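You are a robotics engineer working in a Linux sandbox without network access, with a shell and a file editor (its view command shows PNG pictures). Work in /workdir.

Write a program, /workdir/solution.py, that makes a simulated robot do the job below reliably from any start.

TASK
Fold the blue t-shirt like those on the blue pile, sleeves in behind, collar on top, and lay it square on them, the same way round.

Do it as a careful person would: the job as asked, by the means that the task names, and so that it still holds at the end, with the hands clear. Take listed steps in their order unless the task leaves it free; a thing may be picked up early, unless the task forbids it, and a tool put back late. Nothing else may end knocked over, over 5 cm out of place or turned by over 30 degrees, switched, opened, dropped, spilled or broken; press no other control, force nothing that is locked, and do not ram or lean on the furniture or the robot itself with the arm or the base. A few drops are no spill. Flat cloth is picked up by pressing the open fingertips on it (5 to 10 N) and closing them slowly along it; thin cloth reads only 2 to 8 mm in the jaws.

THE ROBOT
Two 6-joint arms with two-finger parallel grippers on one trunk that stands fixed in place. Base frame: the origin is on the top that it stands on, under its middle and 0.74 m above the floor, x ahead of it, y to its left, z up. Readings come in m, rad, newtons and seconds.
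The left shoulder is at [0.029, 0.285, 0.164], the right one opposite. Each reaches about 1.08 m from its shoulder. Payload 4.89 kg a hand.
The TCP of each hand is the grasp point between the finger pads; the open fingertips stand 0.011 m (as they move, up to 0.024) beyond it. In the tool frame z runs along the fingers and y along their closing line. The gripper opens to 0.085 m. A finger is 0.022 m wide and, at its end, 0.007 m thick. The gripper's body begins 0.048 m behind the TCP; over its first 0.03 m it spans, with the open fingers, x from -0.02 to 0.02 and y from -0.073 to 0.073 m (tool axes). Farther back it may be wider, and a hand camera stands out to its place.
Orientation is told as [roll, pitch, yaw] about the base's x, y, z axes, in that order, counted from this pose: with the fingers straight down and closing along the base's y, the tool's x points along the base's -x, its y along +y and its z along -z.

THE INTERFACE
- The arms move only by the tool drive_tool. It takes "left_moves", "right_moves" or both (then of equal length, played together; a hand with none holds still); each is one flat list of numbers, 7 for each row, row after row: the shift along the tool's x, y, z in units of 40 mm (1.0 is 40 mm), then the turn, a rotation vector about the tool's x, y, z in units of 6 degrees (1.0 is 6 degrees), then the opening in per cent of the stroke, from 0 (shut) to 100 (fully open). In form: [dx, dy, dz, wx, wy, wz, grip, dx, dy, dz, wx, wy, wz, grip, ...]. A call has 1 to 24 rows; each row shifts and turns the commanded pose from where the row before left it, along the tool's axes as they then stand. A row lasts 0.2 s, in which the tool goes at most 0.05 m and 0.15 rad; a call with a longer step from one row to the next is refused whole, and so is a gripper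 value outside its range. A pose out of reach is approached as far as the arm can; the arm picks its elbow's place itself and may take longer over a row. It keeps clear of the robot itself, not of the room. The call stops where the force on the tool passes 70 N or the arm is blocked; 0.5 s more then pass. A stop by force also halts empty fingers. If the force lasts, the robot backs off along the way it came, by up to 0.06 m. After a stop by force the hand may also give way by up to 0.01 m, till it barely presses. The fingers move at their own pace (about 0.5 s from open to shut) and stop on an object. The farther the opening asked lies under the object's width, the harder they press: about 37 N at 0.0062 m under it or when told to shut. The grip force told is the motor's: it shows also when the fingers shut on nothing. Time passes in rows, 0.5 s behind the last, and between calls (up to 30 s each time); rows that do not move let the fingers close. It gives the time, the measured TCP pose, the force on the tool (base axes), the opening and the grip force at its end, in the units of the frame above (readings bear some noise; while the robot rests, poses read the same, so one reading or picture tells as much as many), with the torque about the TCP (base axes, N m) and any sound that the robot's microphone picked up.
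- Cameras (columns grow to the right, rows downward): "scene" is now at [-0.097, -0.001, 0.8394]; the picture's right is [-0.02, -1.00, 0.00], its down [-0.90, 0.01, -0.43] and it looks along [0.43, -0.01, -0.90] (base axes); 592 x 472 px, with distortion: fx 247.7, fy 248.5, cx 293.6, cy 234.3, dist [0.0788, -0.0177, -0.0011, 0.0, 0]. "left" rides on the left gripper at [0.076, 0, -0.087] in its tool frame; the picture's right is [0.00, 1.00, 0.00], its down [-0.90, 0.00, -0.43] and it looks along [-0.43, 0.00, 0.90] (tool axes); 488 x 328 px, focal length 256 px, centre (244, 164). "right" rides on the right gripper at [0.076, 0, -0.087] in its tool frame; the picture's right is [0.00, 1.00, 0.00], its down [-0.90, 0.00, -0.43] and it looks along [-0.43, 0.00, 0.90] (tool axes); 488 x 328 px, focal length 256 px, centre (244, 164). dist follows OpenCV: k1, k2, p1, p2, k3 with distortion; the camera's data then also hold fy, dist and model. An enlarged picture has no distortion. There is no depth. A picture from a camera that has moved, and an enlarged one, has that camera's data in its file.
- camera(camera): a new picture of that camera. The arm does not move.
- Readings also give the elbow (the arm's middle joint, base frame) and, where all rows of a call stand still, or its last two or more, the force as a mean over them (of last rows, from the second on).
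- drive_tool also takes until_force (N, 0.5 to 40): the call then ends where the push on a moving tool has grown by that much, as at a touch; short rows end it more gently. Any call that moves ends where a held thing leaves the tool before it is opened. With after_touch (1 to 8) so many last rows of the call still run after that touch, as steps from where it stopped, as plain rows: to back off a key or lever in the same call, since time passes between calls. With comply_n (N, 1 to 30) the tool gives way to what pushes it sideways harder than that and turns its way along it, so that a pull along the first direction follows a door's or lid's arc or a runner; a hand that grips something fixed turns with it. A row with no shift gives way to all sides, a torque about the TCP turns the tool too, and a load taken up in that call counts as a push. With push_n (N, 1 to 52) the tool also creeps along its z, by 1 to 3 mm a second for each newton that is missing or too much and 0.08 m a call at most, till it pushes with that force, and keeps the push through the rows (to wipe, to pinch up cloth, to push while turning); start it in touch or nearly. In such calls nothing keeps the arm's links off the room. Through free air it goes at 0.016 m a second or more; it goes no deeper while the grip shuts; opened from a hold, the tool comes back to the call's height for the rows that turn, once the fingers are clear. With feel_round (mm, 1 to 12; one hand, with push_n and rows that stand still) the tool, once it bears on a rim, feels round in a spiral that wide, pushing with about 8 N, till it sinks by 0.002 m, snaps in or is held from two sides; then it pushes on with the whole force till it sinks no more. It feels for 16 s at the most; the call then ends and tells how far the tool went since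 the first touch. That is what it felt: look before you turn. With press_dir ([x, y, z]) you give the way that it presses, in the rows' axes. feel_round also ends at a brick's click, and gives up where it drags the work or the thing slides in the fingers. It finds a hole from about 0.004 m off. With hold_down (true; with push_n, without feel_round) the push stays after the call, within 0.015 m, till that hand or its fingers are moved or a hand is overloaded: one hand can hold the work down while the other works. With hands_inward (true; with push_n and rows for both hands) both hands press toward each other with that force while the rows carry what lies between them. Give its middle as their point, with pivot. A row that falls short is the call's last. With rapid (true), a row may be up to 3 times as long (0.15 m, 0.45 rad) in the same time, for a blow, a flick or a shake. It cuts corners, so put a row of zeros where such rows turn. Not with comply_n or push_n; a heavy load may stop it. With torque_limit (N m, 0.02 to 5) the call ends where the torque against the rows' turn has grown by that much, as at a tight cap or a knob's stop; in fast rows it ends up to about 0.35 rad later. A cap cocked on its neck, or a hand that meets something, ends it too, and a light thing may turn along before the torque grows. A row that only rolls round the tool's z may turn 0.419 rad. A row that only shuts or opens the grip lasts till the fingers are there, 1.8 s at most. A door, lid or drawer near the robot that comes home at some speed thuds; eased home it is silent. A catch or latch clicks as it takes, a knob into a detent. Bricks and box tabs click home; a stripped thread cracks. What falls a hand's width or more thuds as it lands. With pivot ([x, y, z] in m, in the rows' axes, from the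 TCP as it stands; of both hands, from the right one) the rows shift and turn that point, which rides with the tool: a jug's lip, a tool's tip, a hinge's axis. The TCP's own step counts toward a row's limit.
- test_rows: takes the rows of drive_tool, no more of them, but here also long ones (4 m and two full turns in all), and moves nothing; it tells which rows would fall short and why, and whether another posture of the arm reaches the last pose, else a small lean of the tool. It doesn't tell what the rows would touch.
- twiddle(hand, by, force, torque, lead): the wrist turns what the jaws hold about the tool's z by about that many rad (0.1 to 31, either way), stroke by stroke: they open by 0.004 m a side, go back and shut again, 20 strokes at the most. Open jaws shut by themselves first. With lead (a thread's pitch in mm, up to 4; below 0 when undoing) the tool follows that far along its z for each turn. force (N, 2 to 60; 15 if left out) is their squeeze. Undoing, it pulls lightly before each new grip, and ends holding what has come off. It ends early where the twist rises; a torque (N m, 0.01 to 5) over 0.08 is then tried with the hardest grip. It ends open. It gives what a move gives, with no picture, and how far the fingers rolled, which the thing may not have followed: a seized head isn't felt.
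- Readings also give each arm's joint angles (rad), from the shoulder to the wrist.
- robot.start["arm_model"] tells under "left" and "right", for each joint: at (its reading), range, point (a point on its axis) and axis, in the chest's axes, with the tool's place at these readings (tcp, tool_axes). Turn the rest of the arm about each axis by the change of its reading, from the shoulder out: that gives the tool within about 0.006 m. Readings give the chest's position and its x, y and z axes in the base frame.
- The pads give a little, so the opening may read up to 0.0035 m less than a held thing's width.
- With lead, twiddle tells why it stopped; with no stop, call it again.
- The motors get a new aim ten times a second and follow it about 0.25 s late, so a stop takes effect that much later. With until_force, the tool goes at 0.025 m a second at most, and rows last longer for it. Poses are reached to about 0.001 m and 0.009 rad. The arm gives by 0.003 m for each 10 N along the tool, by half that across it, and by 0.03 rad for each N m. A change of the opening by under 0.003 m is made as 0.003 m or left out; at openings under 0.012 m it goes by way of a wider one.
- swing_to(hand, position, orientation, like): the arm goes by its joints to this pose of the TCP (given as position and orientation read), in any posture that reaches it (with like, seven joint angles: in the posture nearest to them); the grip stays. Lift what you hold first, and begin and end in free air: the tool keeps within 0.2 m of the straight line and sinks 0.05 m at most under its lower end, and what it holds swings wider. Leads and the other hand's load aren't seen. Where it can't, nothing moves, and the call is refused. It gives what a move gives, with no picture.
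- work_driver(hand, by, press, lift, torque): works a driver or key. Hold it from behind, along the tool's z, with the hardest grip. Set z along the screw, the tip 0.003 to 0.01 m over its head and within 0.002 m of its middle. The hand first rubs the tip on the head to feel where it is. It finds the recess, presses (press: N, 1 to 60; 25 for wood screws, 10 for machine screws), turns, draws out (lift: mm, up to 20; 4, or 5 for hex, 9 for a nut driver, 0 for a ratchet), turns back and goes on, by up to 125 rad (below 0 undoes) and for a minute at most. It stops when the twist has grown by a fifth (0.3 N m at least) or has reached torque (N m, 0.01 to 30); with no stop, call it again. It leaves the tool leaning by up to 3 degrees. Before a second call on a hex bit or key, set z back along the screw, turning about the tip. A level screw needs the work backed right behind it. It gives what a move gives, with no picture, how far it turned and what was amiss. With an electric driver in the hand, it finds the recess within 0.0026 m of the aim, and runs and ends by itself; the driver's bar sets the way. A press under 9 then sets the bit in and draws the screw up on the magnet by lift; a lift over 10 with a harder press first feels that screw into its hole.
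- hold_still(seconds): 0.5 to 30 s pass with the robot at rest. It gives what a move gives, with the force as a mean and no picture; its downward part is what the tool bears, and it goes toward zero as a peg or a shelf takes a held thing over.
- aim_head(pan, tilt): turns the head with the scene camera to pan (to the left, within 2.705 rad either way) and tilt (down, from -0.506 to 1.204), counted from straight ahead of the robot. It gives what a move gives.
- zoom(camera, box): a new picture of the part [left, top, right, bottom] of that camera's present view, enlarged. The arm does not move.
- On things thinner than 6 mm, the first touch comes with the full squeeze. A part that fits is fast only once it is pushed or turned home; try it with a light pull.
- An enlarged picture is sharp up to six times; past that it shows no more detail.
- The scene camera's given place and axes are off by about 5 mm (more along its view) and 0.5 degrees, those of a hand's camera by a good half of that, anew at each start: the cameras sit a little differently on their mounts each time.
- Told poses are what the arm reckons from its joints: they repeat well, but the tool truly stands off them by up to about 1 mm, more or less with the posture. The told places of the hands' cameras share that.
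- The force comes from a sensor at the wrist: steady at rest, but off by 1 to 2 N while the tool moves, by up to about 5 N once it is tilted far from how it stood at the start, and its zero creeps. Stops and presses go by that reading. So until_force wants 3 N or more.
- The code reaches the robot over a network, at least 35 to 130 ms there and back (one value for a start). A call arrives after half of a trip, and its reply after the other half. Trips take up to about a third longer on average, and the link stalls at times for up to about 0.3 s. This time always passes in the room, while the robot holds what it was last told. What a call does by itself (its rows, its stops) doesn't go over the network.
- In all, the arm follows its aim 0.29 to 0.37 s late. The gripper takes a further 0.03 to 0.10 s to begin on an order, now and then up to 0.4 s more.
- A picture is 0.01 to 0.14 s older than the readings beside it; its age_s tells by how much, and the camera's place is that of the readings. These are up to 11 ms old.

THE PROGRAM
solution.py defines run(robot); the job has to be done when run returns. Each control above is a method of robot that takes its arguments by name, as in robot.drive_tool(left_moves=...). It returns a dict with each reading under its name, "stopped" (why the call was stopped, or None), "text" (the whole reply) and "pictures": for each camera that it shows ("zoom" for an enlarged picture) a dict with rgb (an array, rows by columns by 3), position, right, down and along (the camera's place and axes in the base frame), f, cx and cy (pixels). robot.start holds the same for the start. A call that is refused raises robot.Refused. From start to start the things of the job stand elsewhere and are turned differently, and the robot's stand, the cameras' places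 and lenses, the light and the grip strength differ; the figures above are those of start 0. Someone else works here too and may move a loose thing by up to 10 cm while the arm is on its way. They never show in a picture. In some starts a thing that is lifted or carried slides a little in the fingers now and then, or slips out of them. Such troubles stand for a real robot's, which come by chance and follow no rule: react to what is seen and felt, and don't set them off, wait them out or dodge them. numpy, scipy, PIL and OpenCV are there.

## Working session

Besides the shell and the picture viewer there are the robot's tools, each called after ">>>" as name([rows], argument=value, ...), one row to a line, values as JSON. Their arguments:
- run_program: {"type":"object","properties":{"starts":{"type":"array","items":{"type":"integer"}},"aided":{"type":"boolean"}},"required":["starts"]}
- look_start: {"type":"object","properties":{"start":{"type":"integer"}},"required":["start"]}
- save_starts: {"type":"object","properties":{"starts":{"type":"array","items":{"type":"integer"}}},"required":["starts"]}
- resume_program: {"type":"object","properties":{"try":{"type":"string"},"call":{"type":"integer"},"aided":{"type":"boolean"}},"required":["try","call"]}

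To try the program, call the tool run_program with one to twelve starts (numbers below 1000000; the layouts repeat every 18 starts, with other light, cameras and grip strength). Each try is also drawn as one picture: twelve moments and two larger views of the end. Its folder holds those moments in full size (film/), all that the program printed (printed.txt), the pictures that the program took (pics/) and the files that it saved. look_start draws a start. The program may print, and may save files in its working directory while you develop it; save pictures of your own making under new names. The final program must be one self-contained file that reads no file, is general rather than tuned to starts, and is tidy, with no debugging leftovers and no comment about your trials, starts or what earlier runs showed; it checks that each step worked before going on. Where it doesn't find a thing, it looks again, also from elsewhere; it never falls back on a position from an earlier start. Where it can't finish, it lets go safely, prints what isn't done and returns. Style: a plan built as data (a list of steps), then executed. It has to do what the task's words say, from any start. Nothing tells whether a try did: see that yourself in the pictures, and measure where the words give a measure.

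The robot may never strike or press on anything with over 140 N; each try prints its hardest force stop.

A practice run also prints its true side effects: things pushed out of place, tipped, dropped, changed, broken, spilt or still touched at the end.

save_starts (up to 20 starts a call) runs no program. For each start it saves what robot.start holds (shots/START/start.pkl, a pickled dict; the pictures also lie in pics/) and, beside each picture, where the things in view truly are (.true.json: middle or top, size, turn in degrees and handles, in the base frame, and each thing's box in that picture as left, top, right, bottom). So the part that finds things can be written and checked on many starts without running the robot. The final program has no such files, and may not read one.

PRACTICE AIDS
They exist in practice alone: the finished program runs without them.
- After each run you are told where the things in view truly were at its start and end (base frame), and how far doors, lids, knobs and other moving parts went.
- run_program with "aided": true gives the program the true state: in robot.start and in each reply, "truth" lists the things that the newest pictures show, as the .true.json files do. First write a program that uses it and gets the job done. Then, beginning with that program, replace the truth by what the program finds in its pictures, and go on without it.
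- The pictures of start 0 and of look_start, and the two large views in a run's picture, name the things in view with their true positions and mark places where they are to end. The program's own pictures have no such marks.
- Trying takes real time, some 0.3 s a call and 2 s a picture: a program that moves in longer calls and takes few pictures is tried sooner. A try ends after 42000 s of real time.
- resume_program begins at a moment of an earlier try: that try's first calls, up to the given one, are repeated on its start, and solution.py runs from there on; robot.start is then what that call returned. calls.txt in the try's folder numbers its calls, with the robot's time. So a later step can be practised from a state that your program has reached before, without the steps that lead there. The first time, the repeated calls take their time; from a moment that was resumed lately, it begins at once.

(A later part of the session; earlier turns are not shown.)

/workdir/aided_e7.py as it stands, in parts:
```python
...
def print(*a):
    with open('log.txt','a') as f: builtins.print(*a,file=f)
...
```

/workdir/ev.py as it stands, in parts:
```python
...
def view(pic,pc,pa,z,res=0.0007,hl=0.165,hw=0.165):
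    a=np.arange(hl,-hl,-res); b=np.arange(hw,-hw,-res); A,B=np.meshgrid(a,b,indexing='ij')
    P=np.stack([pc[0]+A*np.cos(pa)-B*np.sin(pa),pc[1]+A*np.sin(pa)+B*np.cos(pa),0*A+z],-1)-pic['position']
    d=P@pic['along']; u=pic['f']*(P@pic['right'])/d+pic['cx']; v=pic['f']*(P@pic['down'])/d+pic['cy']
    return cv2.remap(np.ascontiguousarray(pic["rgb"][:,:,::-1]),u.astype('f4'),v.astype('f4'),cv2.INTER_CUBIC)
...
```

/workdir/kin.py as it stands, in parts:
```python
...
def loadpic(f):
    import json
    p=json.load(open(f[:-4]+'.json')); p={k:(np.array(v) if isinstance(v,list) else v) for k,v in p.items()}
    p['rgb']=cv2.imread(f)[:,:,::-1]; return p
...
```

>>> run_program(starts=[12,13,14,15,16,17,0,1,2,3,10,6], aided=true)

```text
start 12: the program ran to its end; ended at 115 s after 63 calls; force stops 0; side effects: none; picture: runs/015_start12/film.png
truly, at the start (base frame, m): blue t-shirt middle [0.309, -0.005, 0.002], its own corners (two of the hem, then the upper outer ends) [[0.54, -0.172, 0.002], [0.54, 0.161, 0.002], [0.194, 0.247, 0.003], [0.194, -0.257, 0.003]], the middle of its top edge [0.106, -0.005, 0.002], 100% lying open; folded blue t-shirt middle [0.359, 0.366, 0.031], turned 83.0 degrees; folded blue t-shirt middle [0.35, 0.37, 0.01], turned 80.0 degrees
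truly, at the end (base frame, m): blue t-shirt middle [0.372, 0.369, 0.054], its own corners (two of the hem, then the upper outer ends) [[0.268, 0.345, 0.047], [0.305, 0.413, 0.048], [0.319, 0.334, 0.056], [0.332, 0.371, 0.05]], the middle of its top edge [0.259, 0.382, 0.043], 28% lying open; folded blue t-shirt middle [0.359, 0.366, 0.031], turned 83.0 degrees; folded blue t-shirt middle [0.35, 0.37, 0.01], turned 80.0 degrees
The shirt lies folded on the pile.

start 13: the program ran to its end; ended at 108 s after 63 calls; force stops 0; side effects: none; picture: runs/015_start13/film.png
truly, at the start (base frame, m): blue t-shirt middle [0.309, -0.005, 0.002], its own corners (two of the hem, then the upper outer ends) [[0.54, -0.172, 0.002], [0.54, 0.161, 0.002], [0.194, 0.247, 0.003], [0.194, -0.257, 0.003]], the middle of its top edge [0.106, -0.005, 0.002], 100% lying open; folded blue t-shirt middle [0.356, 0.4, 0.031], turned 116.0 degrees; folded blue t-shirt middle [0.349, 0.395, 0.01], turned 113.0 degrees
truly, at the end (base frame, m): blue t-shirt middle [0.367, 0.405, 0.053], its own corners (two of the hem, then the upper outer ends) [[0.309, 0.319, 0.044], [0.264, 0.435, 0.047], [0.337, 0.345, 0.061], [0.327, 0.368, 0.047]], the middle of its top edge [0.263, 0.353, 0.043], 29% lying open; folded blue t-shirt middle [0.357, 0.4, 0.031], turned 116.0 degrees; folded blue t-shirt middle [0.349, 0.395, 0.01], turned 113.0 degrees
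The shirt lies folded on the pile.

start 14: the program ran to its end; ended at 108 s after 63 calls; force stops 0; side effects: none; picture: runs/015_start14/film.png
truly, at the start (base frame, m): blue t-shirt middle [0.304, -0.078, 0.002], its own corners (two of the hem, then the upper outer ends) [[0.552, -0.218, 0.002], [0.516, 0.113, 0.002], [0.162, 0.16, 0.003], [0.218, -0.341, 0.003]], the middle of its top edge [0.102, -0.1, 0.002], 100% lying open; folded blue t-shirt middle [0.411, 0.4, 0.031], turned 77.0 degrees; folded blue t-shirt middle [0.401, 0.401, 0.01], turned 74.0 degrees
truly, at the end (base frame, m): blue t-shirt middle [0.427, 0.394, 0.054], its own corners (two of the hem, then the upper outer ends) [[0.337, 0.38, 0.046], [0.367, 0.458, 0.049], [0.361, 0.374, 0.06], [0.387, 0.413, 0.046]], the middle of its top edge [0.311, 0.413, 0.043], 28% lying open; folded blue t-shirt middle [0.411, 0.4, 0.031], turned 77.0 degrees; folded blue t-shirt middle [0.401, 0.401, 0.01], turned 74.0 degrees
The shirt lies folded on the pile.

start 15: the program ran to its end; ended at 112 s after 63 calls; force stops 0; side effects: none; picture: runs/015_start15/film.png
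truly, at the start (base frame, m): blue t-shirt middle [0.274, -0.036, 0.002], its own corners (two of the hem, then the upper outer ends) [[0.507, -0.2, 0.002], [0.504, 0.133, 0.002], [0.157, 0.215, 0.003], [0.162, -0.29, 0.003]], the middle of its top edge [0.071, -0.038, 0.002], 100% lying open; folded blue t-shirt middle [0.35, 0.389, 0.031], turned 113.0 degrees; folded blue t-shirt middle [0.342, 0.382, 0.01], turned 110.0 degrees
truly, at the end (base frame, m): blue t-shirt middle [0.366, 0.396, 0.056], its own corners (two of the hem, then the upper outer ends) [[0.3, 0.353, 0.043], [0.283, 0.41, 0.047], [0.341, 0.339, 0.067], [0.322, 0.429, 0.055]], the middle of its top edge [0.265, 0.345, 0.043], 27% lying open; folded blue t-shirt middle [0.35, 0.389, 0.031], turned 113.0 degrees; folded blue t-shirt middle [0.342, 0.382, 0.01], turned 110.0 degrees
The shirt lies folded on the pile.

start 16: the program ran to its end; ended at 103 s after 63 calls; force stops 0; side effects: none; picture: runs/015_start16/film.png
truly, at the start (base frame, m): blue t-shirt middle [0.306, -0.027, 0.002], its own corners (two of the hem, then the upper outer ends) [[0.538, -0.192, 0.002], [0.536, 0.141, 0.002], [0.19, 0.224, 0.003], [0.193, -0.28, 0.003]], the middle of its top edge [0.103, -0.028, 0.002], 100% lying open; folded blue t-shirt middle [0.324, 0.398, 0.031], turned 77.0 degrees; folded blue t-shirt middle [0.315, 0.399, 0.01], turned 74.0 degrees
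truly, at the end (base frame, m): blue t-shirt middle [0.33, 0.393, 0.053], its own corners (two of the hem, then the upper outer ends) [[0.225, 0.364, 0.047], [0.247, 0.451, 0.048], [0.282, 0.358, 0.055], [0.278, 0.394, 0.054]], the middle of its top edge [0.224, 0.416, 0.043], 28% lying open; folded blue t-shirt middle [0.324, 0.398, 0.031], turned 77.0 degrees; folded blue t-shirt middle [0.315, 0.399, 0.01], turned 74.0 degrees
The shirt lies folded on the pile.

start 17: the program ran to its end; ended at 102 s after 63 calls; force stops 0; side effects: none; picture: runs/015_start17/film.png
truly, at the start (base frame, m): blue t-shirt middle [0.298, -0.066, 0.002], its own corners (two of the hem, then the upper outer ends) [[0.529, -0.233, 0.002], [0.53, 0.1, 0.002], [0.184, 0.186, 0.003], [0.183, -0.318, 0.003]], the middle of its top edge [0.095, -0.066, 0.002], 100% lying open; folded blue t-shirt middle [0.349, 0.389, 0.031], turned 105.0 degrees; folded blue t-shirt middle [0.339, 0.377, 0.01], turned 103.0 degrees
truly, at the end (base frame, m): blue t-shirt middle [0.363, 0.392, 0.053], its own corners (two of the hem, then the upper outer ends) [[0.275, 0.339, 0.046], [0.263, 0.398, 0.048], [0.327, 0.343, 0.056], [0.328, 0.365, 0.046]], the middle of its top edge [0.258, 0.359, 0.043], 28% lying open; folded blue t-shirt middle [0.349, 0.389, 0.031], turned 105.0 degrees; folded blue t-shirt middle [0.339, 0.377, 0.01], turned 103.0 degrees
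The shirt lies folded on the pile.

start 0: the program ran to its end; ended at 106 s after 63 calls; force stops 0; side effects: none; picture: runs/015_start0/film.png
truly, at the start (base frame, m): blue t-shirt middle [0.303, -0.078, 0.002], its own corners (two of the hem, then the upper outer ends) [[0.505, -0.279, 0.002], [0.558, 0.049, 0.002], [0.23, 0.189, 0.003], [0.149, -0.309, 0.003]], the middle of its top edge [0.103, -0.046, 0.002], 100% lying open; folded blue t-shirt middle [0.402, 0.343, 0.031], turned 85.0 degrees; folded blue t-shirt middle [0.392, 0.345, 0.01], turned 82.0 degrees
truly, at the end (base frame, m): blue t-shirt middle [0.41, 0.346, 0.053], its own corners (two of the hem, then the upper outer ends) [[0.317, 0.334, 0.048], [0.323, 0.391, 0.05], [0.363, 0.313, 0.061], [0.366, 0.341, 0.047]], the middle of its top edge [0.299, 0.35, 0.043], 28% lying open; folded blue t-shirt middle [0.402, 0.343, 0.031], turned 85.0 degrees; folded blue t-shirt middle [0.392, 0.345, 0.01], turned 82.0 degrees
The shirt lies folded on the pile.

start 1: the program ran to its end; ended at 116 s after 63 calls; force stops 0; side effects: none; picture: runs/015_start1/film.png
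truly, at the start (base frame, m): blue t-shirt middle [0.309, 0.045, 0.002], its own corners (two of the hem, then the upper outer ends) [[0.54, -0.122, 0.002], [0.54, 0.211, 0.002], [0.194, 0.297, 0.003], [0.194, -0.207, 0.003]], the middle of its top edge [0.106, 0.045, 0.002], 100% lying open; folded blue t-shirt middle [0.316, 0.467, 0.031], turned 109.0 degrees; folded blue t-shirt middle [0.307, 0.457, 0.01], turned 107.0 degrees
truly, at the end (base frame, m): blue t-shirt middle [0.327, 0.476, 0.054], its own corners (two of the hem, then the upper outer ends) [[0.262, 0.448, 0.052], [0.244, 0.475, 0.053], [0.302, 0.421, 0.065], [0.282, 0.477, 0.048]], the middle of its top edge [0.225, 0.433, 0.043], 28% lying open; folded blue t-shirt middle [0.316, 0.467, 0.031], turned 109.0 degrees; folded blue t-shirt middle [0.307, 0.457, 0.01], turned 107.0 degrees
The shirt lies folded on the pile.

start 2: the program ran to its end; ended at 103 s after 63 calls; force stops 0; side effects: none; picture: runs/015_start2/film.png
truly, at the start (base frame, m): blue t-shirt middle [0.306, -0.064, 0.002], its own corners (two of the hem, then the upper outer ends) [[0.536, -0.232, 0.002], [0.539, 0.101, 0.002], [0.193, 0.189, 0.003], [0.19, -0.315, 0.003]], the middle of its top edge [0.103, -0.063, 0.002], 100% lying open; folded blue t-shirt middle [0.394, 0.398, 0.031], turned 103.0 degrees; folded blue t-shirt middle [0.383, 0.385, 0.01], turned 100.0 degrees
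truly, at the end (base frame, m): blue t-shirt middle [0.405, 0.401, 0.052], its own corners (two of the hem, then the upper outer ends) [[0.323, 0.349, 0.047], [0.311, 0.412, 0.046], [0.377, 0.344, 0.057], [0.363, 0.412, 0.046]], the middle of its top edge [0.296, 0.372, 0.043], 28% lying open; folded blue t-shirt middle [0.394, 0.398, 0.031], turned 103.0 degrees; folded blue t-shirt middle [0.383, 0.385, 0.01], turned 100.0 degrees
The shirt lies folded on the pile.

start 3: the program ran to its end; ended at 108 s after 63 calls; force stops 0; side effects: none; picture: runs/015_start3/film.png
truly, at the start (base frame, m): blue t-shirt middle [0.287, -0.054, 0.002], its own corners (two of the hem, then the upper outer ends) [[0.538, -0.19, 0.002], [0.495, 0.141, 0.002], [0.141, 0.182, 0.003], [0.205, -0.319, 0.003]], the middle of its top edge [0.086, -0.08, 0.002], 100% lying open; folded blue t-shirt middle [0.305, 0.371, 0.031], turned 86.0 degrees; folded blue t-shirt middle [0.296, 0.372, 0.01], turned 83.0 degrees
truly, at the end (base frame, m): blue t-shirt middle [0.324, 0.374, 0.053], its own corners (two of the hem, then the upper outer ends) [[0.233, 0.341, 0.048], [0.235, 0.427, 0.053], [0.269, 0.352, 0.053], [0.298, 0.381, 0.047]], the middle of its top edge [0.209, 0.371, 0.043], 29% lying open; folded blue t-shirt middle [0.306, 0.371, 0.031], turned 86.0 degrees; folded blue t-shirt middle [0.296, 0.372, 0.01], turned 83.0 degrees
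The shirt lies folded on the pile.

start 10: the program ran to its end; ended at 107 s after 63 calls; force stops 0; side effects: none; picture: runs/015_start10/film.png
truly, at the start (base frame, m): blue t-shirt middle [0.279, -0.022, 0.002], its own corners (two of the hem, then the upper outer ends) [[0.521, -0.174, 0.002], [0.499, 0.159, 0.002], [0.148, 0.222, 0.003], [0.181, -0.282, 0.003]], the middle of its top edge [0.076, -0.035, 0.002], 100% lying open; folded blue t-shirt middle [0.299, 0.445, 0.031], turned 81.0 degrees; folded blue t-shirt middle [0.289, 0.448, 0.01], turned 78.0 degrees
truly, at the end (base frame, m): blue t-shirt middle [0.308, 0.444, 0.054], its own corners (two of the hem, then the upper outer ends) [[0.224, 0.421, 0.061], [0.231, 0.48, 0.049], [0.264, 0.398, 0.056], [0.265, 0.464, 0.056]], the middle of its top edge [0.201, 0.453, 0.043], 26% lying open; folded blue t-shirt middle [0.299, 0.445, 0.031], turned 81.0 degrees; folded blue t-shirt middle [0.289, 0.448, 0.01], turned 78.0 degrees
The shirt lies folded on the pile.

start 6: the program ran to its end; ended at 112 s after 63 calls; force stops 0; side effects: none; picture: runs/015_start6/film.png
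truly, at the start (base frame, m): blue t-shirt middle [0.309, -0.005, 0.002], its own corners (two of the hem, then the upper outer ends) [[0.54, -0.172, 0.002], [0.54, 0.161, 0.002], [0.194, 0.247, 0.003], [0.194, -0.257, 0.003]], the middle of its top edge [0.106, -0.005, 0.002], 100% lying open; folded blue t-shirt middle [0.377, 0.37, 0.031], turned 86.0 degrees; folded blue t-shirt middle [0.367, 0.371, 0.01], turned 83.0 degrees
truly, at the end (base frame, m): blue t-shirt middle [0.388, 0.365, 0.054], its own corners (two of the hem, then the upper outer ends) [[0.287, 0.347, 0.045], [0.306, 0.407, 0.049], [0.348, 0.32, 0.062], [0.335, 0.37, 0.051]], the middle of its top edge [0.281, 0.369, 0.043], 27% lying open; folded blue t-shirt middle [0.377, 0.37, 0.031], turned 86.0 degrees; folded blue t-shirt middle [0.367, 0.371, 0.01], turned 83.0 degrees
The shirt lies folded on the pile.
```

```bash
cd /workdir; SS="12 13 14 15 16 17 0 1 2 3 10 6"; for s in $SS; do echo -n "$s: "; grep -h -E "top_z" runs/015_start$s/log.txt | tr '\n' ' '; grep -c EXTRA runs/015_start$s/log.txt; done; python ev.py 015 zoom $SS; python - <<'E'
import re,ast
for s in (12,13,14,15,16,17,0,1,2,3,10,6):
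    out=[]
    for l in open(f'runs/015_start{s}/log.txt'):
        if l.startswith('t='):
            F=[ast.literal_eval(f) for f in re.findall(r'F(\[[^\]]*\])',l)]
            out.append(max(abs(f[i]) for f in F for i in (0,1,2)))
    print(s,out)
E
```

```text
12: top_z 0.071 neck [0.259, 0.382, 0.043] centre [0.372, 0.369, 0.054] 0
13: top_z 0.073 neck [0.263, 0.353, 0.043] centre [0.367, 0.405, 0.053] 0
14: top_z 0.075 neck [0.311, 0.413, 0.043] centre [0.427, 0.394, 0.054] 0
15: top_z 0.076 neck [0.265, 0.345, 0.043] centre [0.366, 0.396, 0.056] 0
16: top_z 0.072 neck [0.224, 0.416, 0.043] centre [0.33, 0.393, 0.053] 0
17: top_z 0.071 neck [0.258, 0.359, 0.043] centre [0.363, 0.392, 0.053] 0
0: top_z 0.069 neck [0.299, 0.35, 0.043] centre [0.41, 0.346, 0.053] 0
1: top_z 0.071 neck [0.225, 0.433, 0.043] centre [0.327, 0.476, 0.054] 0
2: top_z 0.07 neck [0.296, 0.372, 0.043] centre [0.405, 0.401, 0.052] 0
3: top_z 0.071 neck [0.209, 0.371, 0.043] centre [0.324, 0.374, 0.053] 0
10: top_z 0.072 neck [0.201, 0.453, 0.043] centre [0.308, 0.444, 0.054] 0
6: top_z 0.073 neck [0.281, 0.369, 0.043] centre [0.388, 0.365, 0.054] 0
12 [1, 1, 1, 1, 7, 1, 1, 2, 2, 1, 0, 1, 10, 3, 3, 3, 2, 3, 1, 1, 2, 0, 1, 2, 0, 1, 2, 0, 1, 2, 1, 1, 3, 0, 0, 2, 0, 1, 2, 1, 1, 1, 0, 1, 2]
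13 [1, 2, 1, 0, 8, 0, 1, 3, 3, 1, 2, 2, 9, 4, 4, 6, 2, 5, 3, 1, 2, 1, 0, 2, 1, 0, 2, 1, 1, 3, 1, 1, 3, 1, 0, 2, 0, 1, 1, 1, 1, 2, 1, 2, 4]
14 [1, 2, 1, 0, 8, 1, 1, 2, 2, 1, 2, 1, 9, 4, 2, 2, 2, 2, 1, 0, 2, 1, 1, 3, 1, 1, 2, 1, 1, 2, 1, 1, 2, 1, 1, 2, 1, 1, 2, 1, 1, 2, 1, 2, 1]
15 [1, 2, 1, 1, 6, 1, 1, 2, 2, 1, 1, 1, 9, 2, 2, 3, 4, 2, 1, 1, 1, 1, 0, 2, 1, 0, 2, 1, 1, 2, 1, 0, 3, 0, 0, 2, 1, 0, 2, 0, 0, 1, 1, 1, 1]
16 [1, 1, 1, 1, 7, 2, 1, 1, 1, 1, 0, 1, 10, 3, 2, 3, 2, 1, 0, 1, 2, 1, 1, 2, 1, 1, 2, 1, 1, 3, 1, 1, 3, 1, 1, 2, 2, 1, 3, 1, 1, 2, 1, 1, 1]
17 [1, 1, 1, 0, 10, 1, 1, 2, 2, 1, 2, 2, 9, 3, 3, 5, 3, 3, 0, 1, 3, 1, 0, 3, 0, 1, 2, 1, 0, 2, 0, 1, 3, 1, 0, 3, 1, 0, 3, 1, 1, 2, 1, 1, 3]
0 [1, 1, 0, 1, 7, 1, 1, 1, 1, 1, 1, 1, 7, 2, 3, 3, 2, 1, 1, 1, 2, 1, 1, 2, 1, 1, 2, 1, 1, 3, 1, 1, 3, 1, 0, 3, 1, 1, 2, 1, 2, 2, 1, 1, 1]
1 [0, 3, 1, 0, 6, 1, 1, 3, 2, 0, 0, 0, 9, 2, 2, 3, 2, 2, 2, 0, 2, 0, 0, 2, 0, 0, 1, 0, 0, 1, 0, 0, 2, 1, 0, 2, 0, 0, 2, 1, 0, 2, 0, 2, 1]
2 [1, 2, 1, 1, 8, 2, 1, 1, 2, 2, 1, 1, 9, 3, 2, 1, 2, 2, 2, 0, 1, 1, 0, 2, 1, 1, 3, 1, 1, 2, 1, 1, 2, 1, 0, 2, 1, 0, 2, 1, 1, 2, 1, 1, 2]
3 [1, 1, 1, 1, 7, 2, 1, 2, 1, 1, 1, 1, 9, 2, 2, 2, 2, 1, 1, 1, 2, 1, 1, 2, 0, 1, 2, 1, 1, 2, 1, 1, 0, 0, 0, 2, 1, 1, 1, 1, 1, 1, 1, 1, 1]
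10 [0, 0, 1, 1, 7, 1, 0, 1, 1, 1, 1, 1, 9, 2, 2, 4, 2, 1, 1, 1, 2, 2, 1, 2, 1, 0, 2, 1, 1, 1, 1, 0, 3, 0, 1, 2, 1, 0, 2, 1, 0, 1, 1, 1, 2]
6 [0, 1, 0, 0, 7, 1, 1, 2, 1, 0, 1, 1, 10, 3, 1, 2, 2, 1, 1, 1, 3, 1, 1, 2, 0, 0, 1, 1, 0, 2, 1, 1, 3, 1, 0, 3, 0, 0, 2, 1, 1, 2, 1, 1, 2]
```

View /workdir/my/m.png

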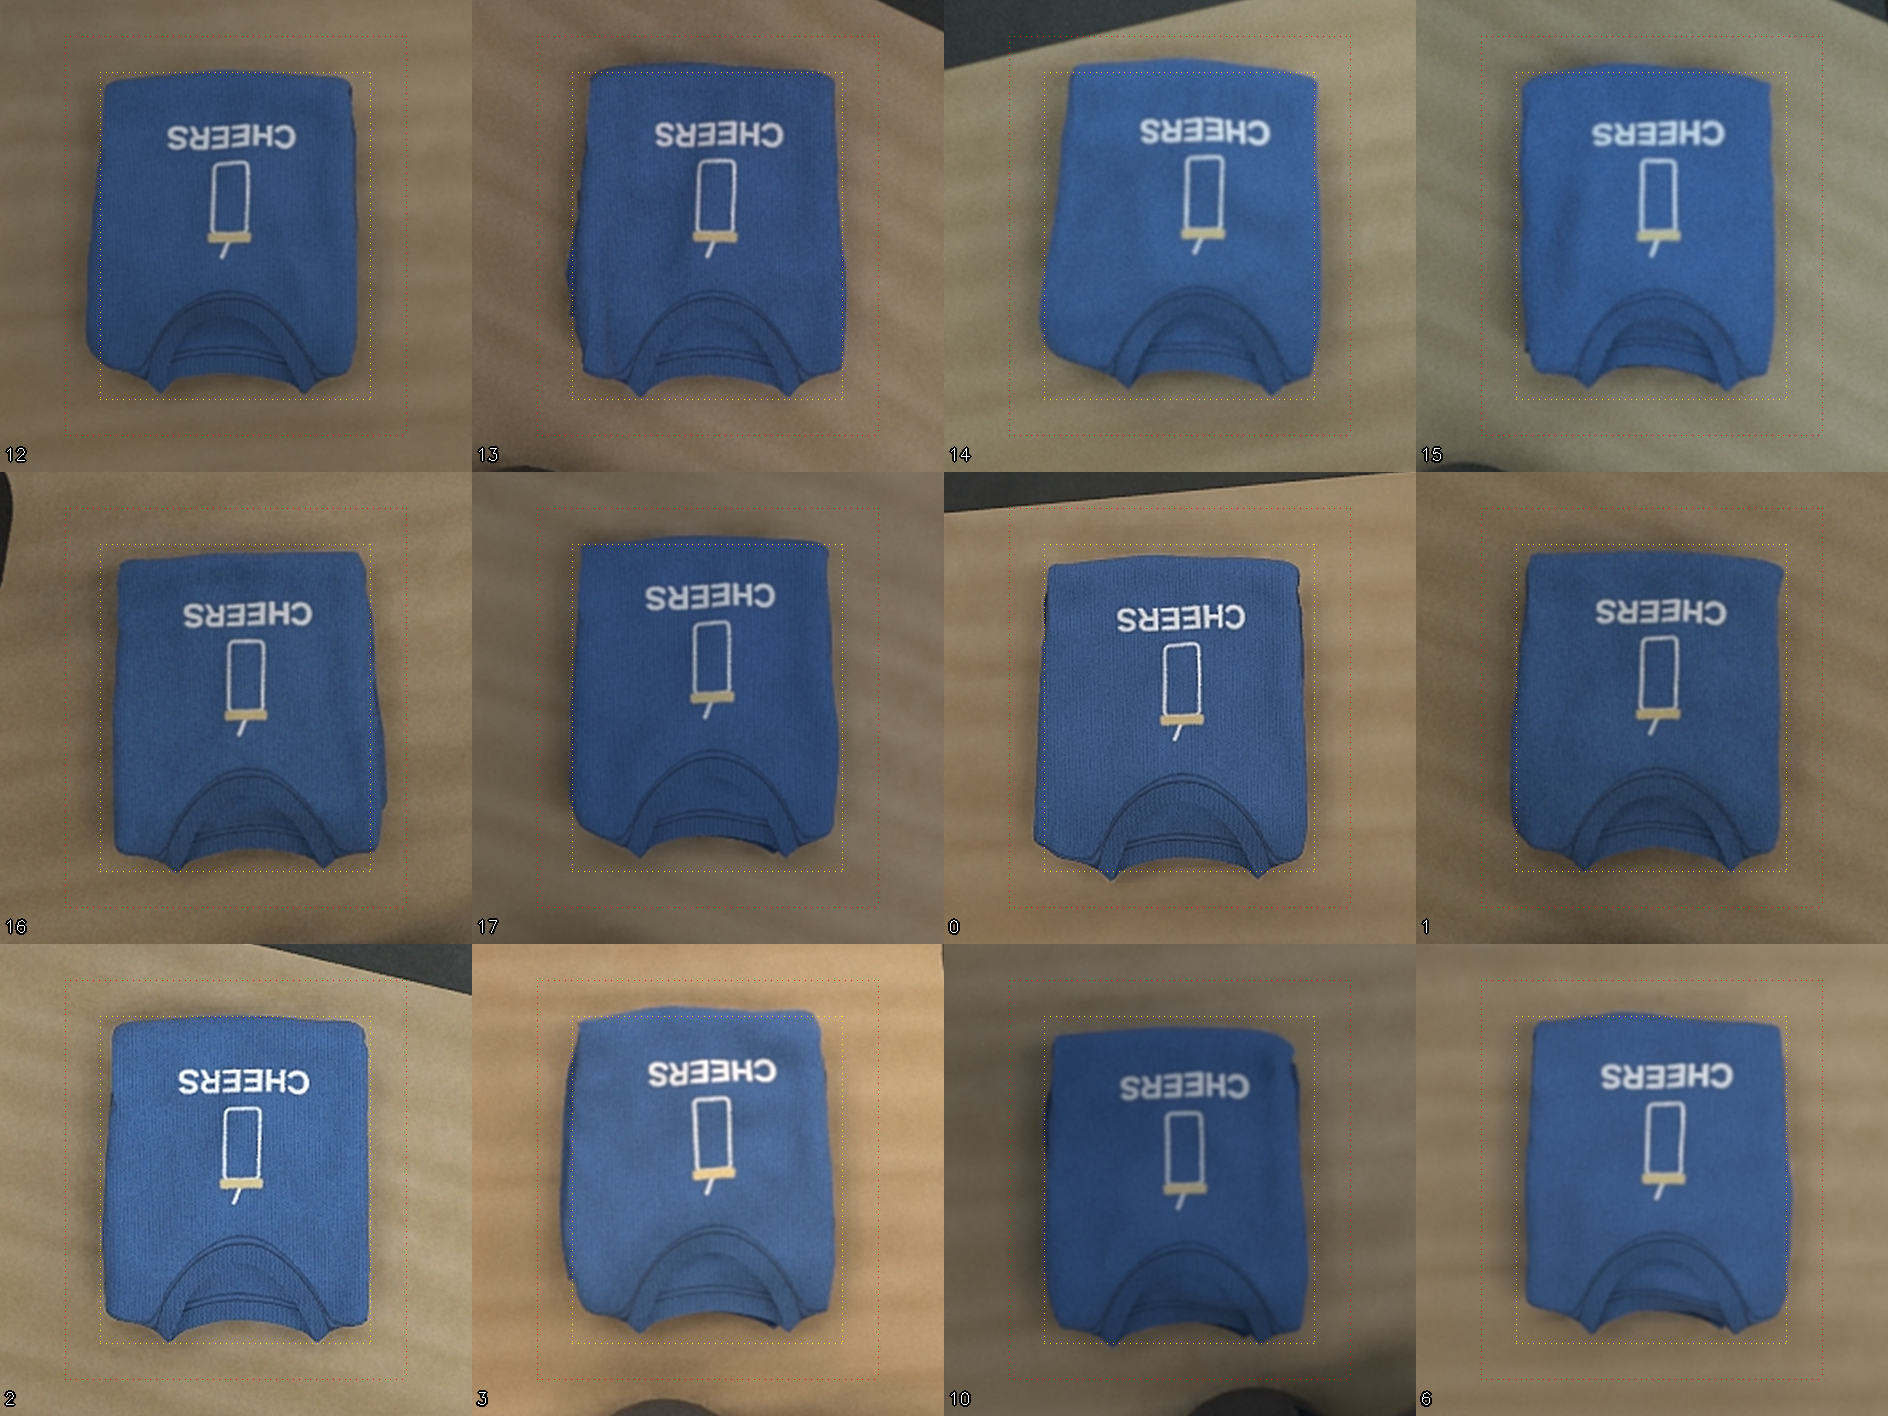

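```bash
cd /workdir && cp final.py solution.py && cp final.py final_016.py && python -c "import solution; print(len(solution.PLAN))" && (python -m pyflakes solution.py 2>&1 | head -5); awk 'length>100' solution.py; grep -n -E "open\(|truth|pickle|json|print\(" solution.py; grep -n "#" solution.py | cut -c1-130; sed -n 1,7p solution.py; ls runs | grep -c start20
```

```text
14
python3.13: No module named pyflakes
795:            print(f'Could not {step.aim}: {trouble}.')
801:                print(f'Could not put the shirt down: {hindrance}.')
804:                print('Not done:', '; '.join(left.aim for left in PLAN[index:]) + '.')
807:    print('The shirt lies folded on the pile.')
61:# ---------------------------------------------------------------------------------------
62:# Stances. A hand's pose is its fingertips' place, three angles and its opening in per
63:# cent; a stance is the poses of both hands.
66:TIP = 0.024                        # from the TCP to the shut fingertips
68:DOWN = np.diag([-1.0, 1.0, -1.0])  # the tool's axes when all angles are zero
254:        self.trail = []  # the stances passed since the cloth was pinched
345:# ---------------------------------------------------------------------------------------
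346:# Sight. Pictures are laid onto the table, and a garment's outline is fitted to them.
351:COARSE = 4  # cells to a step where less detail will do
356:    half: tuple      # the corners of one side, from the far end to the collar
357:    heights: tuple   # of its lower and its upper edge
358:    print_at: float  # how far along it the middle of its print is
535:# ---------------------------------------------------------------------------------------
536:# The job.
539:# The holds on the side crease, along and across from the shirt's middle. The strip is made
540:# narrower at the shoulders, where the sleeves' weight widens it while it hangs.
542:# The holds on the strip: their distance from its middle line, the lean that keeps the wrists
543:# apart, and the further lean that keeps the hanging sleeves in.
547:# Lifting the shirt: share of the way ahead and sideways, height, share of the turn.
550:# Laying it down, first its lower side and then, going back over that, its body: distance
551:# from the strip's middle line, height, tilt of the hands.
555:# Bringing the folded shirt over the pile and draping it: distance along and across from the
556:# pile's middle, height, tilt of the hands, share of their toe-in, sway of both to the right.
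561:# Where the open fingers pat the laid shirt, along and across from its middle.
563:# Where to look from: the hands' middle, their height and half their distance, the head's pan.
"""Folds the blue t-shirt like those on the blue pile and lays it on them.

The shirt is pinched at both ends of one side crease, lifted, and laid down to and fro,
so that both sides and sleeves come to lie under it. This strip is pinched across its
middle, hangs folded in half, is draped onto the pile with its collar on top, and patted flat.
"""
from typing import Callable, NamedTuple, Optional
0
```

>>> run_program(starts=[2000,2001,2002,2003,2004,2005,2006,2007,2008,2009,2010,2011])

```text
start 2000: the program ran to its end; ended at 105 s after 60 calls; force stops 0; side effects: none; picture: runs/016_start2000/film.png
truly, at the start (base frame, m): blue t-shirt middle [0.306, -0.064, 0.002], its own corners (two of the hem, then the upper outer ends) [[0.536, -0.232, 0.002], [0.539, 0.101, 0.002], [0.193, 0.189, 0.003], [0.19, -0.315, 0.003]], the middle of its top edge [0.103, -0.063, 0.002], 100% lying open; folded blue t-shirt middle [0.394, 0.398, 0.031], turned 103.0 degrees; folded blue t-shirt middle [0.383, 0.385, 0.01], turned 100.0 degrees
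truly, at the end (base frame, m): blue t-shirt middle [0.407, 0.402, 0.053], its own corners (two of the hem, then the upper outer ends) [[0.32, 0.373, 0.045], [0.317, 0.399, 0.049], [0.377, 0.349, 0.059], [0.364, 0.404, 0.051]], the middle of its top edge [0.298, 0.374, 0.043], 28% lying open; folded blue t-shirt middle [0.394, 0.398, 0.031], turned 103.0 degrees; folded blue t-shirt middle [0.383, 0.385, 0.01], turned 100.0 degrees
The shirt lies folded on the pile.

start 2001: the program ran to its end; ended at 112 s after 60 calls; force stops 0; side effects: none; picture: runs/016_start2001/film.png
truly, at the start (base frame, m): blue t-shirt middle [0.287, -0.054, 0.002], its own corners (two of the hem, then the upper outer ends) [[0.538, -0.19, 0.002], [0.495, 0.141, 0.002], [0.141, 0.182, 0.003], [0.205, -0.319, 0.003]], the middle of its top edge [0.086, -0.08, 0.002], 100% lying open; folded blue t-shirt middle [0.305, 0.371, 0.031], turned 86.0 degrees; folded blue t-shirt middle [0.295, 0.372, 0.01], turned 83.0 degrees
truly, at the end (base frame, m): blue t-shirt middle [0.319, 0.372, 0.055], its own corners (two of the hem, then the upper outer ends) [[0.236, 0.324, 0.046], [0.247, 0.404, 0.045], [0.269, 0.328, 0.057], [0.282, 0.391, 0.057]], the middle of its top edge [0.209, 0.374, 0.043], 27% lying open; folded blue t-shirt middle [0.305, 0.371, 0.031], turned 86.0 degrees; folded blue t-shirt middle [0.295, 0.372, 0.01], turned 83.0 degrees
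The shirt lies folded on the pile.

start 2002: the program ran to its end; ended at 108 s after 60 calls; force stops 0; side effects: none; picture: runs/016_start2002/film.png
truly, at the start (base frame, m): blue t-shirt middle [0.303, -0.055, 0.002], its own corners (two of the hem, then the upper outer ends) [[0.523, -0.235, 0.002], [0.544, 0.097, 0.002], [0.204, 0.204, 0.003], [0.173, -0.299, 0.003]], the middle of its top edge [0.1, -0.042, 0.002], 100% lying open; folded blue t-shirt middle [0.38, 0.39, 0.031], turned 106.0 degrees; folded blue t-shirt middle [0.37, 0.378, 0.01], turned 103.0 degrees
truly, at the end (base frame, m): blue t-shirt middle [0.396, 0.401, 0.053], its own corners (two of the hem, then the upper outer ends) [[0.327, 0.377, 0.056], [0.303, 0.414, 0.051], [0.37, 0.342, 0.061], [0.36, 0.376, 0.047]], the middle of its top edge [0.286, 0.368, 0.043], 28% lying open; folded blue t-shirt middle [0.38, 0.39, 0.031], turned 106.0 degrees; folded blue t-shirt middle [0.37, 0.378, 0.01], turned 103.0 degrees
The shirt lies folded on the pile.

start 2003: the program ran to its end; ended at 111 s after 60 calls; force stops 0; side effects: none; picture: runs/016_start2003/film.png
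truly, at the start (base frame, m): blue t-shirt middle [0.309, -0.005, 0.002], its own corners (two of the hem, then the upper outer ends) [[0.54, -0.172, 0.002], [0.54, 0.161, 0.002], [0.194, 0.247, 0.003], [0.194, -0.257, 0.003]], the middle of its top edge [0.106, -0.005, 0.002], 100% lying open; folded blue t-shirt middle [0.395, 0.384, 0.031], turned 84.0 degrees; folded blue t-shirt middle [0.386, 0.386, 0.01], turned 82.0 degrees
truly, at the end (base frame, m): blue t-shirt middle [0.407, 0.383, 0.053], its own corners (two of the hem, then the upper outer ends) [[0.322, 0.347, 0.049], [0.326, 0.443, 0.053], [0.346, 0.361, 0.062], [0.352, 0.377, 0.047]], the middle of its top edge [0.3, 0.391, 0.043], 29% lying open; folded blue t-shirt middle [0.396, 0.384, 0.031], turned 84.0 degrees; folded blue t-shirt middle [0.386, 0.386, 0.01], turned 82.0 degrees
The shirt lies folded on the pile.

start 2004: the program ran to its end; ended at 109 s after 60 calls; force stops 0; side effects: none; picture: runs/016_start2004/film.png
truly, at the start (base frame, m): blue t-shirt middle [0.309, -0.005, 0.002], its own corners (two of the hem, then the upper outer ends) [[0.54, -0.172, 0.002], [0.54, 0.161, 0.002], [0.194, 0.247, 0.003], [0.194, -0.257, 0.003]], the middle of its top edge [0.106, -0.005, 0.002], 100% lying open; folded blue t-shirt middle [0.377, 0.37, 0.031], turned 86.0 degrees; folded blue t-shirt middle [0.367, 0.371, 0.01], turned 83.0 degrees
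truly, at the end (base frame, m): blue t-shirt middle [0.384, 0.369, 0.053], its own corners (two of the hem, then the upper outer ends) [[0.299, 0.356, 0.049], [0.287, 0.403, 0.049], [0.342, 0.332, 0.063], [0.351, 0.355, 0.047]], the middle of its top edge [0.277, 0.379, 0.044], 27% lying open; folded blue t-shirt middle [0.377, 0.37, 0.031], turned 86.0 degrees; folded blue t-shirt middle [0.367, 0.371, 0.01], turned 83.0 degrees
The shirt lies folded on the pile.

start 2005: the program ran to its end; ended at 110 s after 60 calls; force stops 0; side effects: none; picture: runs/016_start2005/film.png
truly, at the start (base frame, m): blue t-shirt middle [0.314, -0.03, 0.002], its own corners (two of the hem, then the upper outer ends) [[0.546, -0.196, 0.002], [0.545, 0.137, 0.002], [0.199, 0.222, 0.003], [0.2, -0.283, 0.003]], the middle of its top edge [0.111, -0.03, 0.002], 100% lying open; folded blue t-shirt middle [0.371, 0.404, 0.031], turned 110.0 degrees; folded blue t-shirt middle [0.363, 0.395, 0.01], turned 108.0 degrees
truly, at the end (base frame, m): blue t-shirt middle [0.38, 0.414, 0.054], its own corners (two of the hem, then the upper outer ends) [[0.32, 0.363, 0.046], [0.295, 0.418, 0.046], [0.342, 0.36, 0.063], [0.345, 0.396, 0.054]], the middle of its top edge [0.278, 0.378, 0.043], 28% lying open; folded blue t-shirt middle [0.371, 0.404, 0.031], turned 110.0 degrees; folded blue t-shirt middle [0.363, 0.395, 0.01], turned 108.0 degrees
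The shirt lies folded on the pile.

start 2006: the program ran to its end; ended at 105 s after 60 calls; force stops 0; side effects: none; picture: runs/016_start2006/film.png
truly, at the start (base frame, m): blue t-shirt middle [0.287, -0.08, 0.002], its own corners (two of the hem, then the upper outer ends) [[0.53, -0.229, 0.002], [0.506, 0.103, 0.002], [0.155, 0.164, 0.003], [0.19, -0.339, 0.003]], the middle of its top edge [0.085, -0.094, 0.002], 100% lying open; folded blue t-shirt middle [0.347, 0.382, 0.031], turned 93.0 degrees; folded blue t-shirt middle [0.335, 0.376, 0.01], turned 91.0 degrees
truly, at the end (base frame, m): blue t-shirt middle [0.356, 0.387, 0.053], its own corners (two of the hem, then the upper outer ends) [[0.257, 0.359, 0.046], [0.271, 0.423, 0.054], [0.323, 0.333, 0.055], [0.311, 0.389, 0.047]], the middle of its top edge [0.245, 0.374, 0.045], 27% lying open; folded blue t-shirt middle [0.347, 0.382, 0.031], turned 93.0 degrees; folded blue t-shirt middle [0.335, 0.376, 0.01], turned 91.0 degrees
The shirt lies folded on the pile.

start 2007: the program ran to its end; ended at 109 s after 60 calls; force stops 0; side effects: none; picture: runs/016_start2007/film.png
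truly, at the start (base frame, m): blue t-shirt middle [0.283, -0.041, 0.002], its own corners (two of the hem, then the upper outer ends) [[0.514, -0.208, 0.002], [0.515, 0.125, 0.002], [0.169, 0.211, 0.003], [0.168, -0.293, 0.003]], the middle of its top edge [0.08, -0.041, 0.002], 100% lying open; folded blue t-shirt middle [0.405, 0.357, 0.031], turned 88.0 degrees; folded blue t-shirt middle [0.395, 0.356, 0.01], turned 86.0 degrees
truly, at the end (base frame, m): blue t-shirt middle [0.417, 0.359, 0.053], its own corners (two of the hem, then the upper outer ends) [[0.321, 0.335, 0.044], [0.333, 0.406, 0.048], [0.361, 0.324, 0.055], [0.376, 0.361, 0.046]], the middle of its top edge [0.304, 0.36, 0.044], 28% lying open; folded blue t-shirt middle [0.405, 0.357, 0.031], turned 88.0 degrees; folded blue t-shirt middle [0.395, 0.356, 0.01], turned 86.0 degrees
The shirt lies folded on the pile.

start 2008: the program ran to its end; ended at 103 s after 60 calls; force stops 0; side effects: none; picture: runs/016_start2008/film.png
truly, at the start (base frame, m): blue t-shirt middle [0.279, -0.022, 0.002], its own corners (two of the hem, then the upper outer ends) [[0.521, -0.174, 0.002], [0.499, 0.159, 0.002], [0.148, 0.222, 0.003], [0.181, -0.282, 0.003]], the middle of its top edge [0.076, -0.035, 0.002], 100% lying open; folded blue t-shirt middle [0.299, 0.445, 0.031], turned 81.0 degrees; folded blue t-shirt middle [0.289, 0.448, 0.01], turned 78.0 degrees
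truly, at the end (base frame, m): blue t-shirt middle [0.309, 0.44, 0.054], its own corners (two of the hem, then the upper outer ends) [[0.221, 0.421, 0.049], [0.222, 0.493, 0.048], [0.267, 0.392, 0.059], [0.253, 0.441, 0.047]], the middle of its top edge [0.201, 0.451, 0.043], 27% lying open; folded blue t-shirt middle [0.299, 0.445, 0.031], turned 81.0 degrees; folded blue t-shirt middle [0.289, 0.448, 0.01], turned 78.0 degrees
The shirt lies folded on the pile.

start 2009: the program ran to its end; ended at 108 s after 60 calls; force stops 0; side effects: none; picture: runs/016_start2009/film.png
truly, at the start (base frame, m): blue t-shirt middle [0.281, -0.04, 0.002], its own corners (two of the hem, then the upper outer ends) [[0.52, -0.195, 0.002], [0.504, 0.137, 0.002], [0.154, 0.206, 0.003], [0.179, -0.298, 0.003]], the middle of its top edge [0.078, -0.05, 0.002], 100% lying open; folded blue t-shirt middle [0.406, 0.405, 0.031], turned 86.0 degrees; folded blue t-shirt middle [0.396, 0.406, 0.01], turned 83.0 degrees
truly, at the end (base frame, m): blue t-shirt middle [0.417, 0.402, 0.053], its own corners (two of the hem, then the upper outer ends) [[0.313, 0.393, 0.046], [0.329, 0.432, 0.046], [0.38, 0.351, 0.058], [0.374, 0.407, 0.054]], the middle of its top edge [0.304, 0.402, 0.044], 27% lying open; folded blue t-shirt middle [0.406, 0.405, 0.031], turned 86.0 degrees; folded blue t-shirt middle [0.396, 0.406, 0.01], turned 83.0 degrees
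The shirt lies folded on the pile.

start 2010: the program ran to its end; ended at 111 s after 60 calls; force stops 0; side effects: none; picture: runs/016_start2010/film.png
truly, at the start (base frame, m): blue t-shirt middle [0.309, -0.005, 0.002], its own corners (two of the hem, then the upper outer ends) [[0.54, -0.172, 0.002], [0.54, 0.161, 0.002], [0.194, 0.247, 0.003], [0.194, -0.257, 0.003]], the middle of its top edge [0.106, -0.005, 0.002], 100% lying open; folded blue t-shirt middle [0.359, 0.366, 0.031], turned 83.0 degrees; folded blue t-shirt middle [0.35, 0.37, 0.01], turned 80.0 degrees
truly, at the end (base frame, m): blue t-shirt middle [0.374, 0.368, 0.052], its own corners (two of the hem, then the upper outer ends) [[0.272, 0.358, 0.045], [0.298, 0.407, 0.052], [0.315, 0.341, 0.055], [0.34, 0.375, 0.046]], the middle of its top edge [0.259, 0.374, 0.043], 29% lying open; folded blue t-shirt middle [0.36, 0.366, 0.031], turned 83.0 degrees; folded blue t-shirt middle [0.35, 0.37, 0.01], turned 80.0 degrees
The shirt lies folded on the pile.

start 2011: the program ran to its end; ended at 116 s after 60 calls; force stops 0; side effects: none; picture: runs/016_start2011/film.png
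truly, at the start (base frame, m): blue t-shirt middle [0.309, -0.005, 0.002], its own corners (two of the hem, then the upper outer ends) [[0.54, -0.172, 0.002], [0.54, 0.161, 0.002], [0.194, 0.247, 0.003], [0.194, -0.257, 0.003]], the middle of its top edge [0.106, -0.005, 0.002], 100% lying open; folded blue t-shirt middle [0.356, 0.4, 0.031], turned 116.0 degrees; folded blue t-shirt middle [0.349, 0.395, 0.01], turned 113.0 degrees
truly, at the end (base frame, m): blue t-shirt middle [0.366, 0.41, 0.054], its own corners (two of the hem, then the upper outer ends) [[0.297, 0.36, 0.047], [0.29, 0.413, 0.049], [0.349, 0.35, 0.059], [0.34, 0.397, 0.047]], the middle of its top edge [0.269, 0.36, 0.044], 28% lying open; folded blue t-shirt middle [0.357, 0.4, 0.031], turned 116.0 degrees; folded blue t-shirt middle [0.349, 0.395, 0.01], turned 113.0 degrees
The shirt lies folded on the pile.
```

```bash
cd /workdir && cmp solution.py final_016.py && cat > ms.py <<'E'
"""outline of the finished stack in the true pile's frame (mm): python ms.py run starts..."""
import sys,glob,json
from kin import *
from ev import view
run=sys.argv[1]; res=0.0007
for i in map(int,sys.argv[2:]):
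    T=[t for t in json.load(open(f'shots/{i%18}/pics/000_scene.true.json'))['things'] if 'yaw' in t and t['centre'][2]>0.02][0]
    pic=loadpic(sorted(glob.glob(f'runs/{run}_start{i}/pics/*_left.png'))[-1])
    im=cv2.GaussianBlur(view(pic,T['centre'],np.radians(T['yaw']-90),0.055).astype('f4'),(0,0),1)
    b=np.log((im[...,0]+10)/(im[...,2]+10)); lvl=np.median(b[180:300,130:190])
    m=cv2.morphologyEx(np.uint8(b>lvl-0.5),cv2.MORPH_OPEN,np.ones((5,5),'u1'))
    n,lab,st,_=cv2.connectedComponentsWithStats(m); m=lab==1+st[1:,4].argmax()
    r,c=np.nonzero(m); a,w=1000*(0.165-r*res),1000*(0.165-c*res)
    print(i,'length %.0f (229) width %.0f (189) | beyond the pile: fold %+.0f collar %+.0f left %+.0f right %+.0f'%(np.ptp(a),np.ptp(w),a.max()-114.5,-a.min()-114.5,w.max()-94.5,-w.min()-94.5))
E
SS=$(seq 2000 2011); python ms.py 016 $SS; python ev.py 016 left $SS
```

```text
2000 length 220 (229) width 187 (189) | beyond the pile: fold -1 collar -7 left +2 right -4
2001 length 223 (229) width 192 (189) | beyond the pile: fold -1 collar -6 left +3 right -0
2002 length 230 (229) width 191 (189) | beyond the pile: fold +8 collar -8 left +11 right -9
2003 length 223 (229) width 204 (189) | beyond the pile: fold +4 collar -9 left +8 right +7
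2004 length 229 (229) width 195 (189) | beyond the pile: fold -5 collar +5 left +4 right +2
2005 length 224 (229) width 190 (189) | beyond the pile: fold -3 collar -2 left +10 right -9
2006 length 221 (229) width 183 (189) | beyond the pile: fold -8 collar +0 left +5 right -10
2007 length 230 (229) width 197 (189) | beyond the pile: fold +2 collar -1 left +11 right -3
2008 length 227 (229) width 192 (189) | beyond the pile: fold -1 collar -2 left -6 right +9
2009 length 223 (229) width 181 (189) | beyond the pile: fold -5 collar -1 left -5 right -3
2010 length 229 (229) width 196 (189) | beyond the pile: fold +6 collar -6 left +11 right -4
2011 length 225 (229) width 195 (189) | beyond the pile: fold +1 collar -4 left +10 right -4
```

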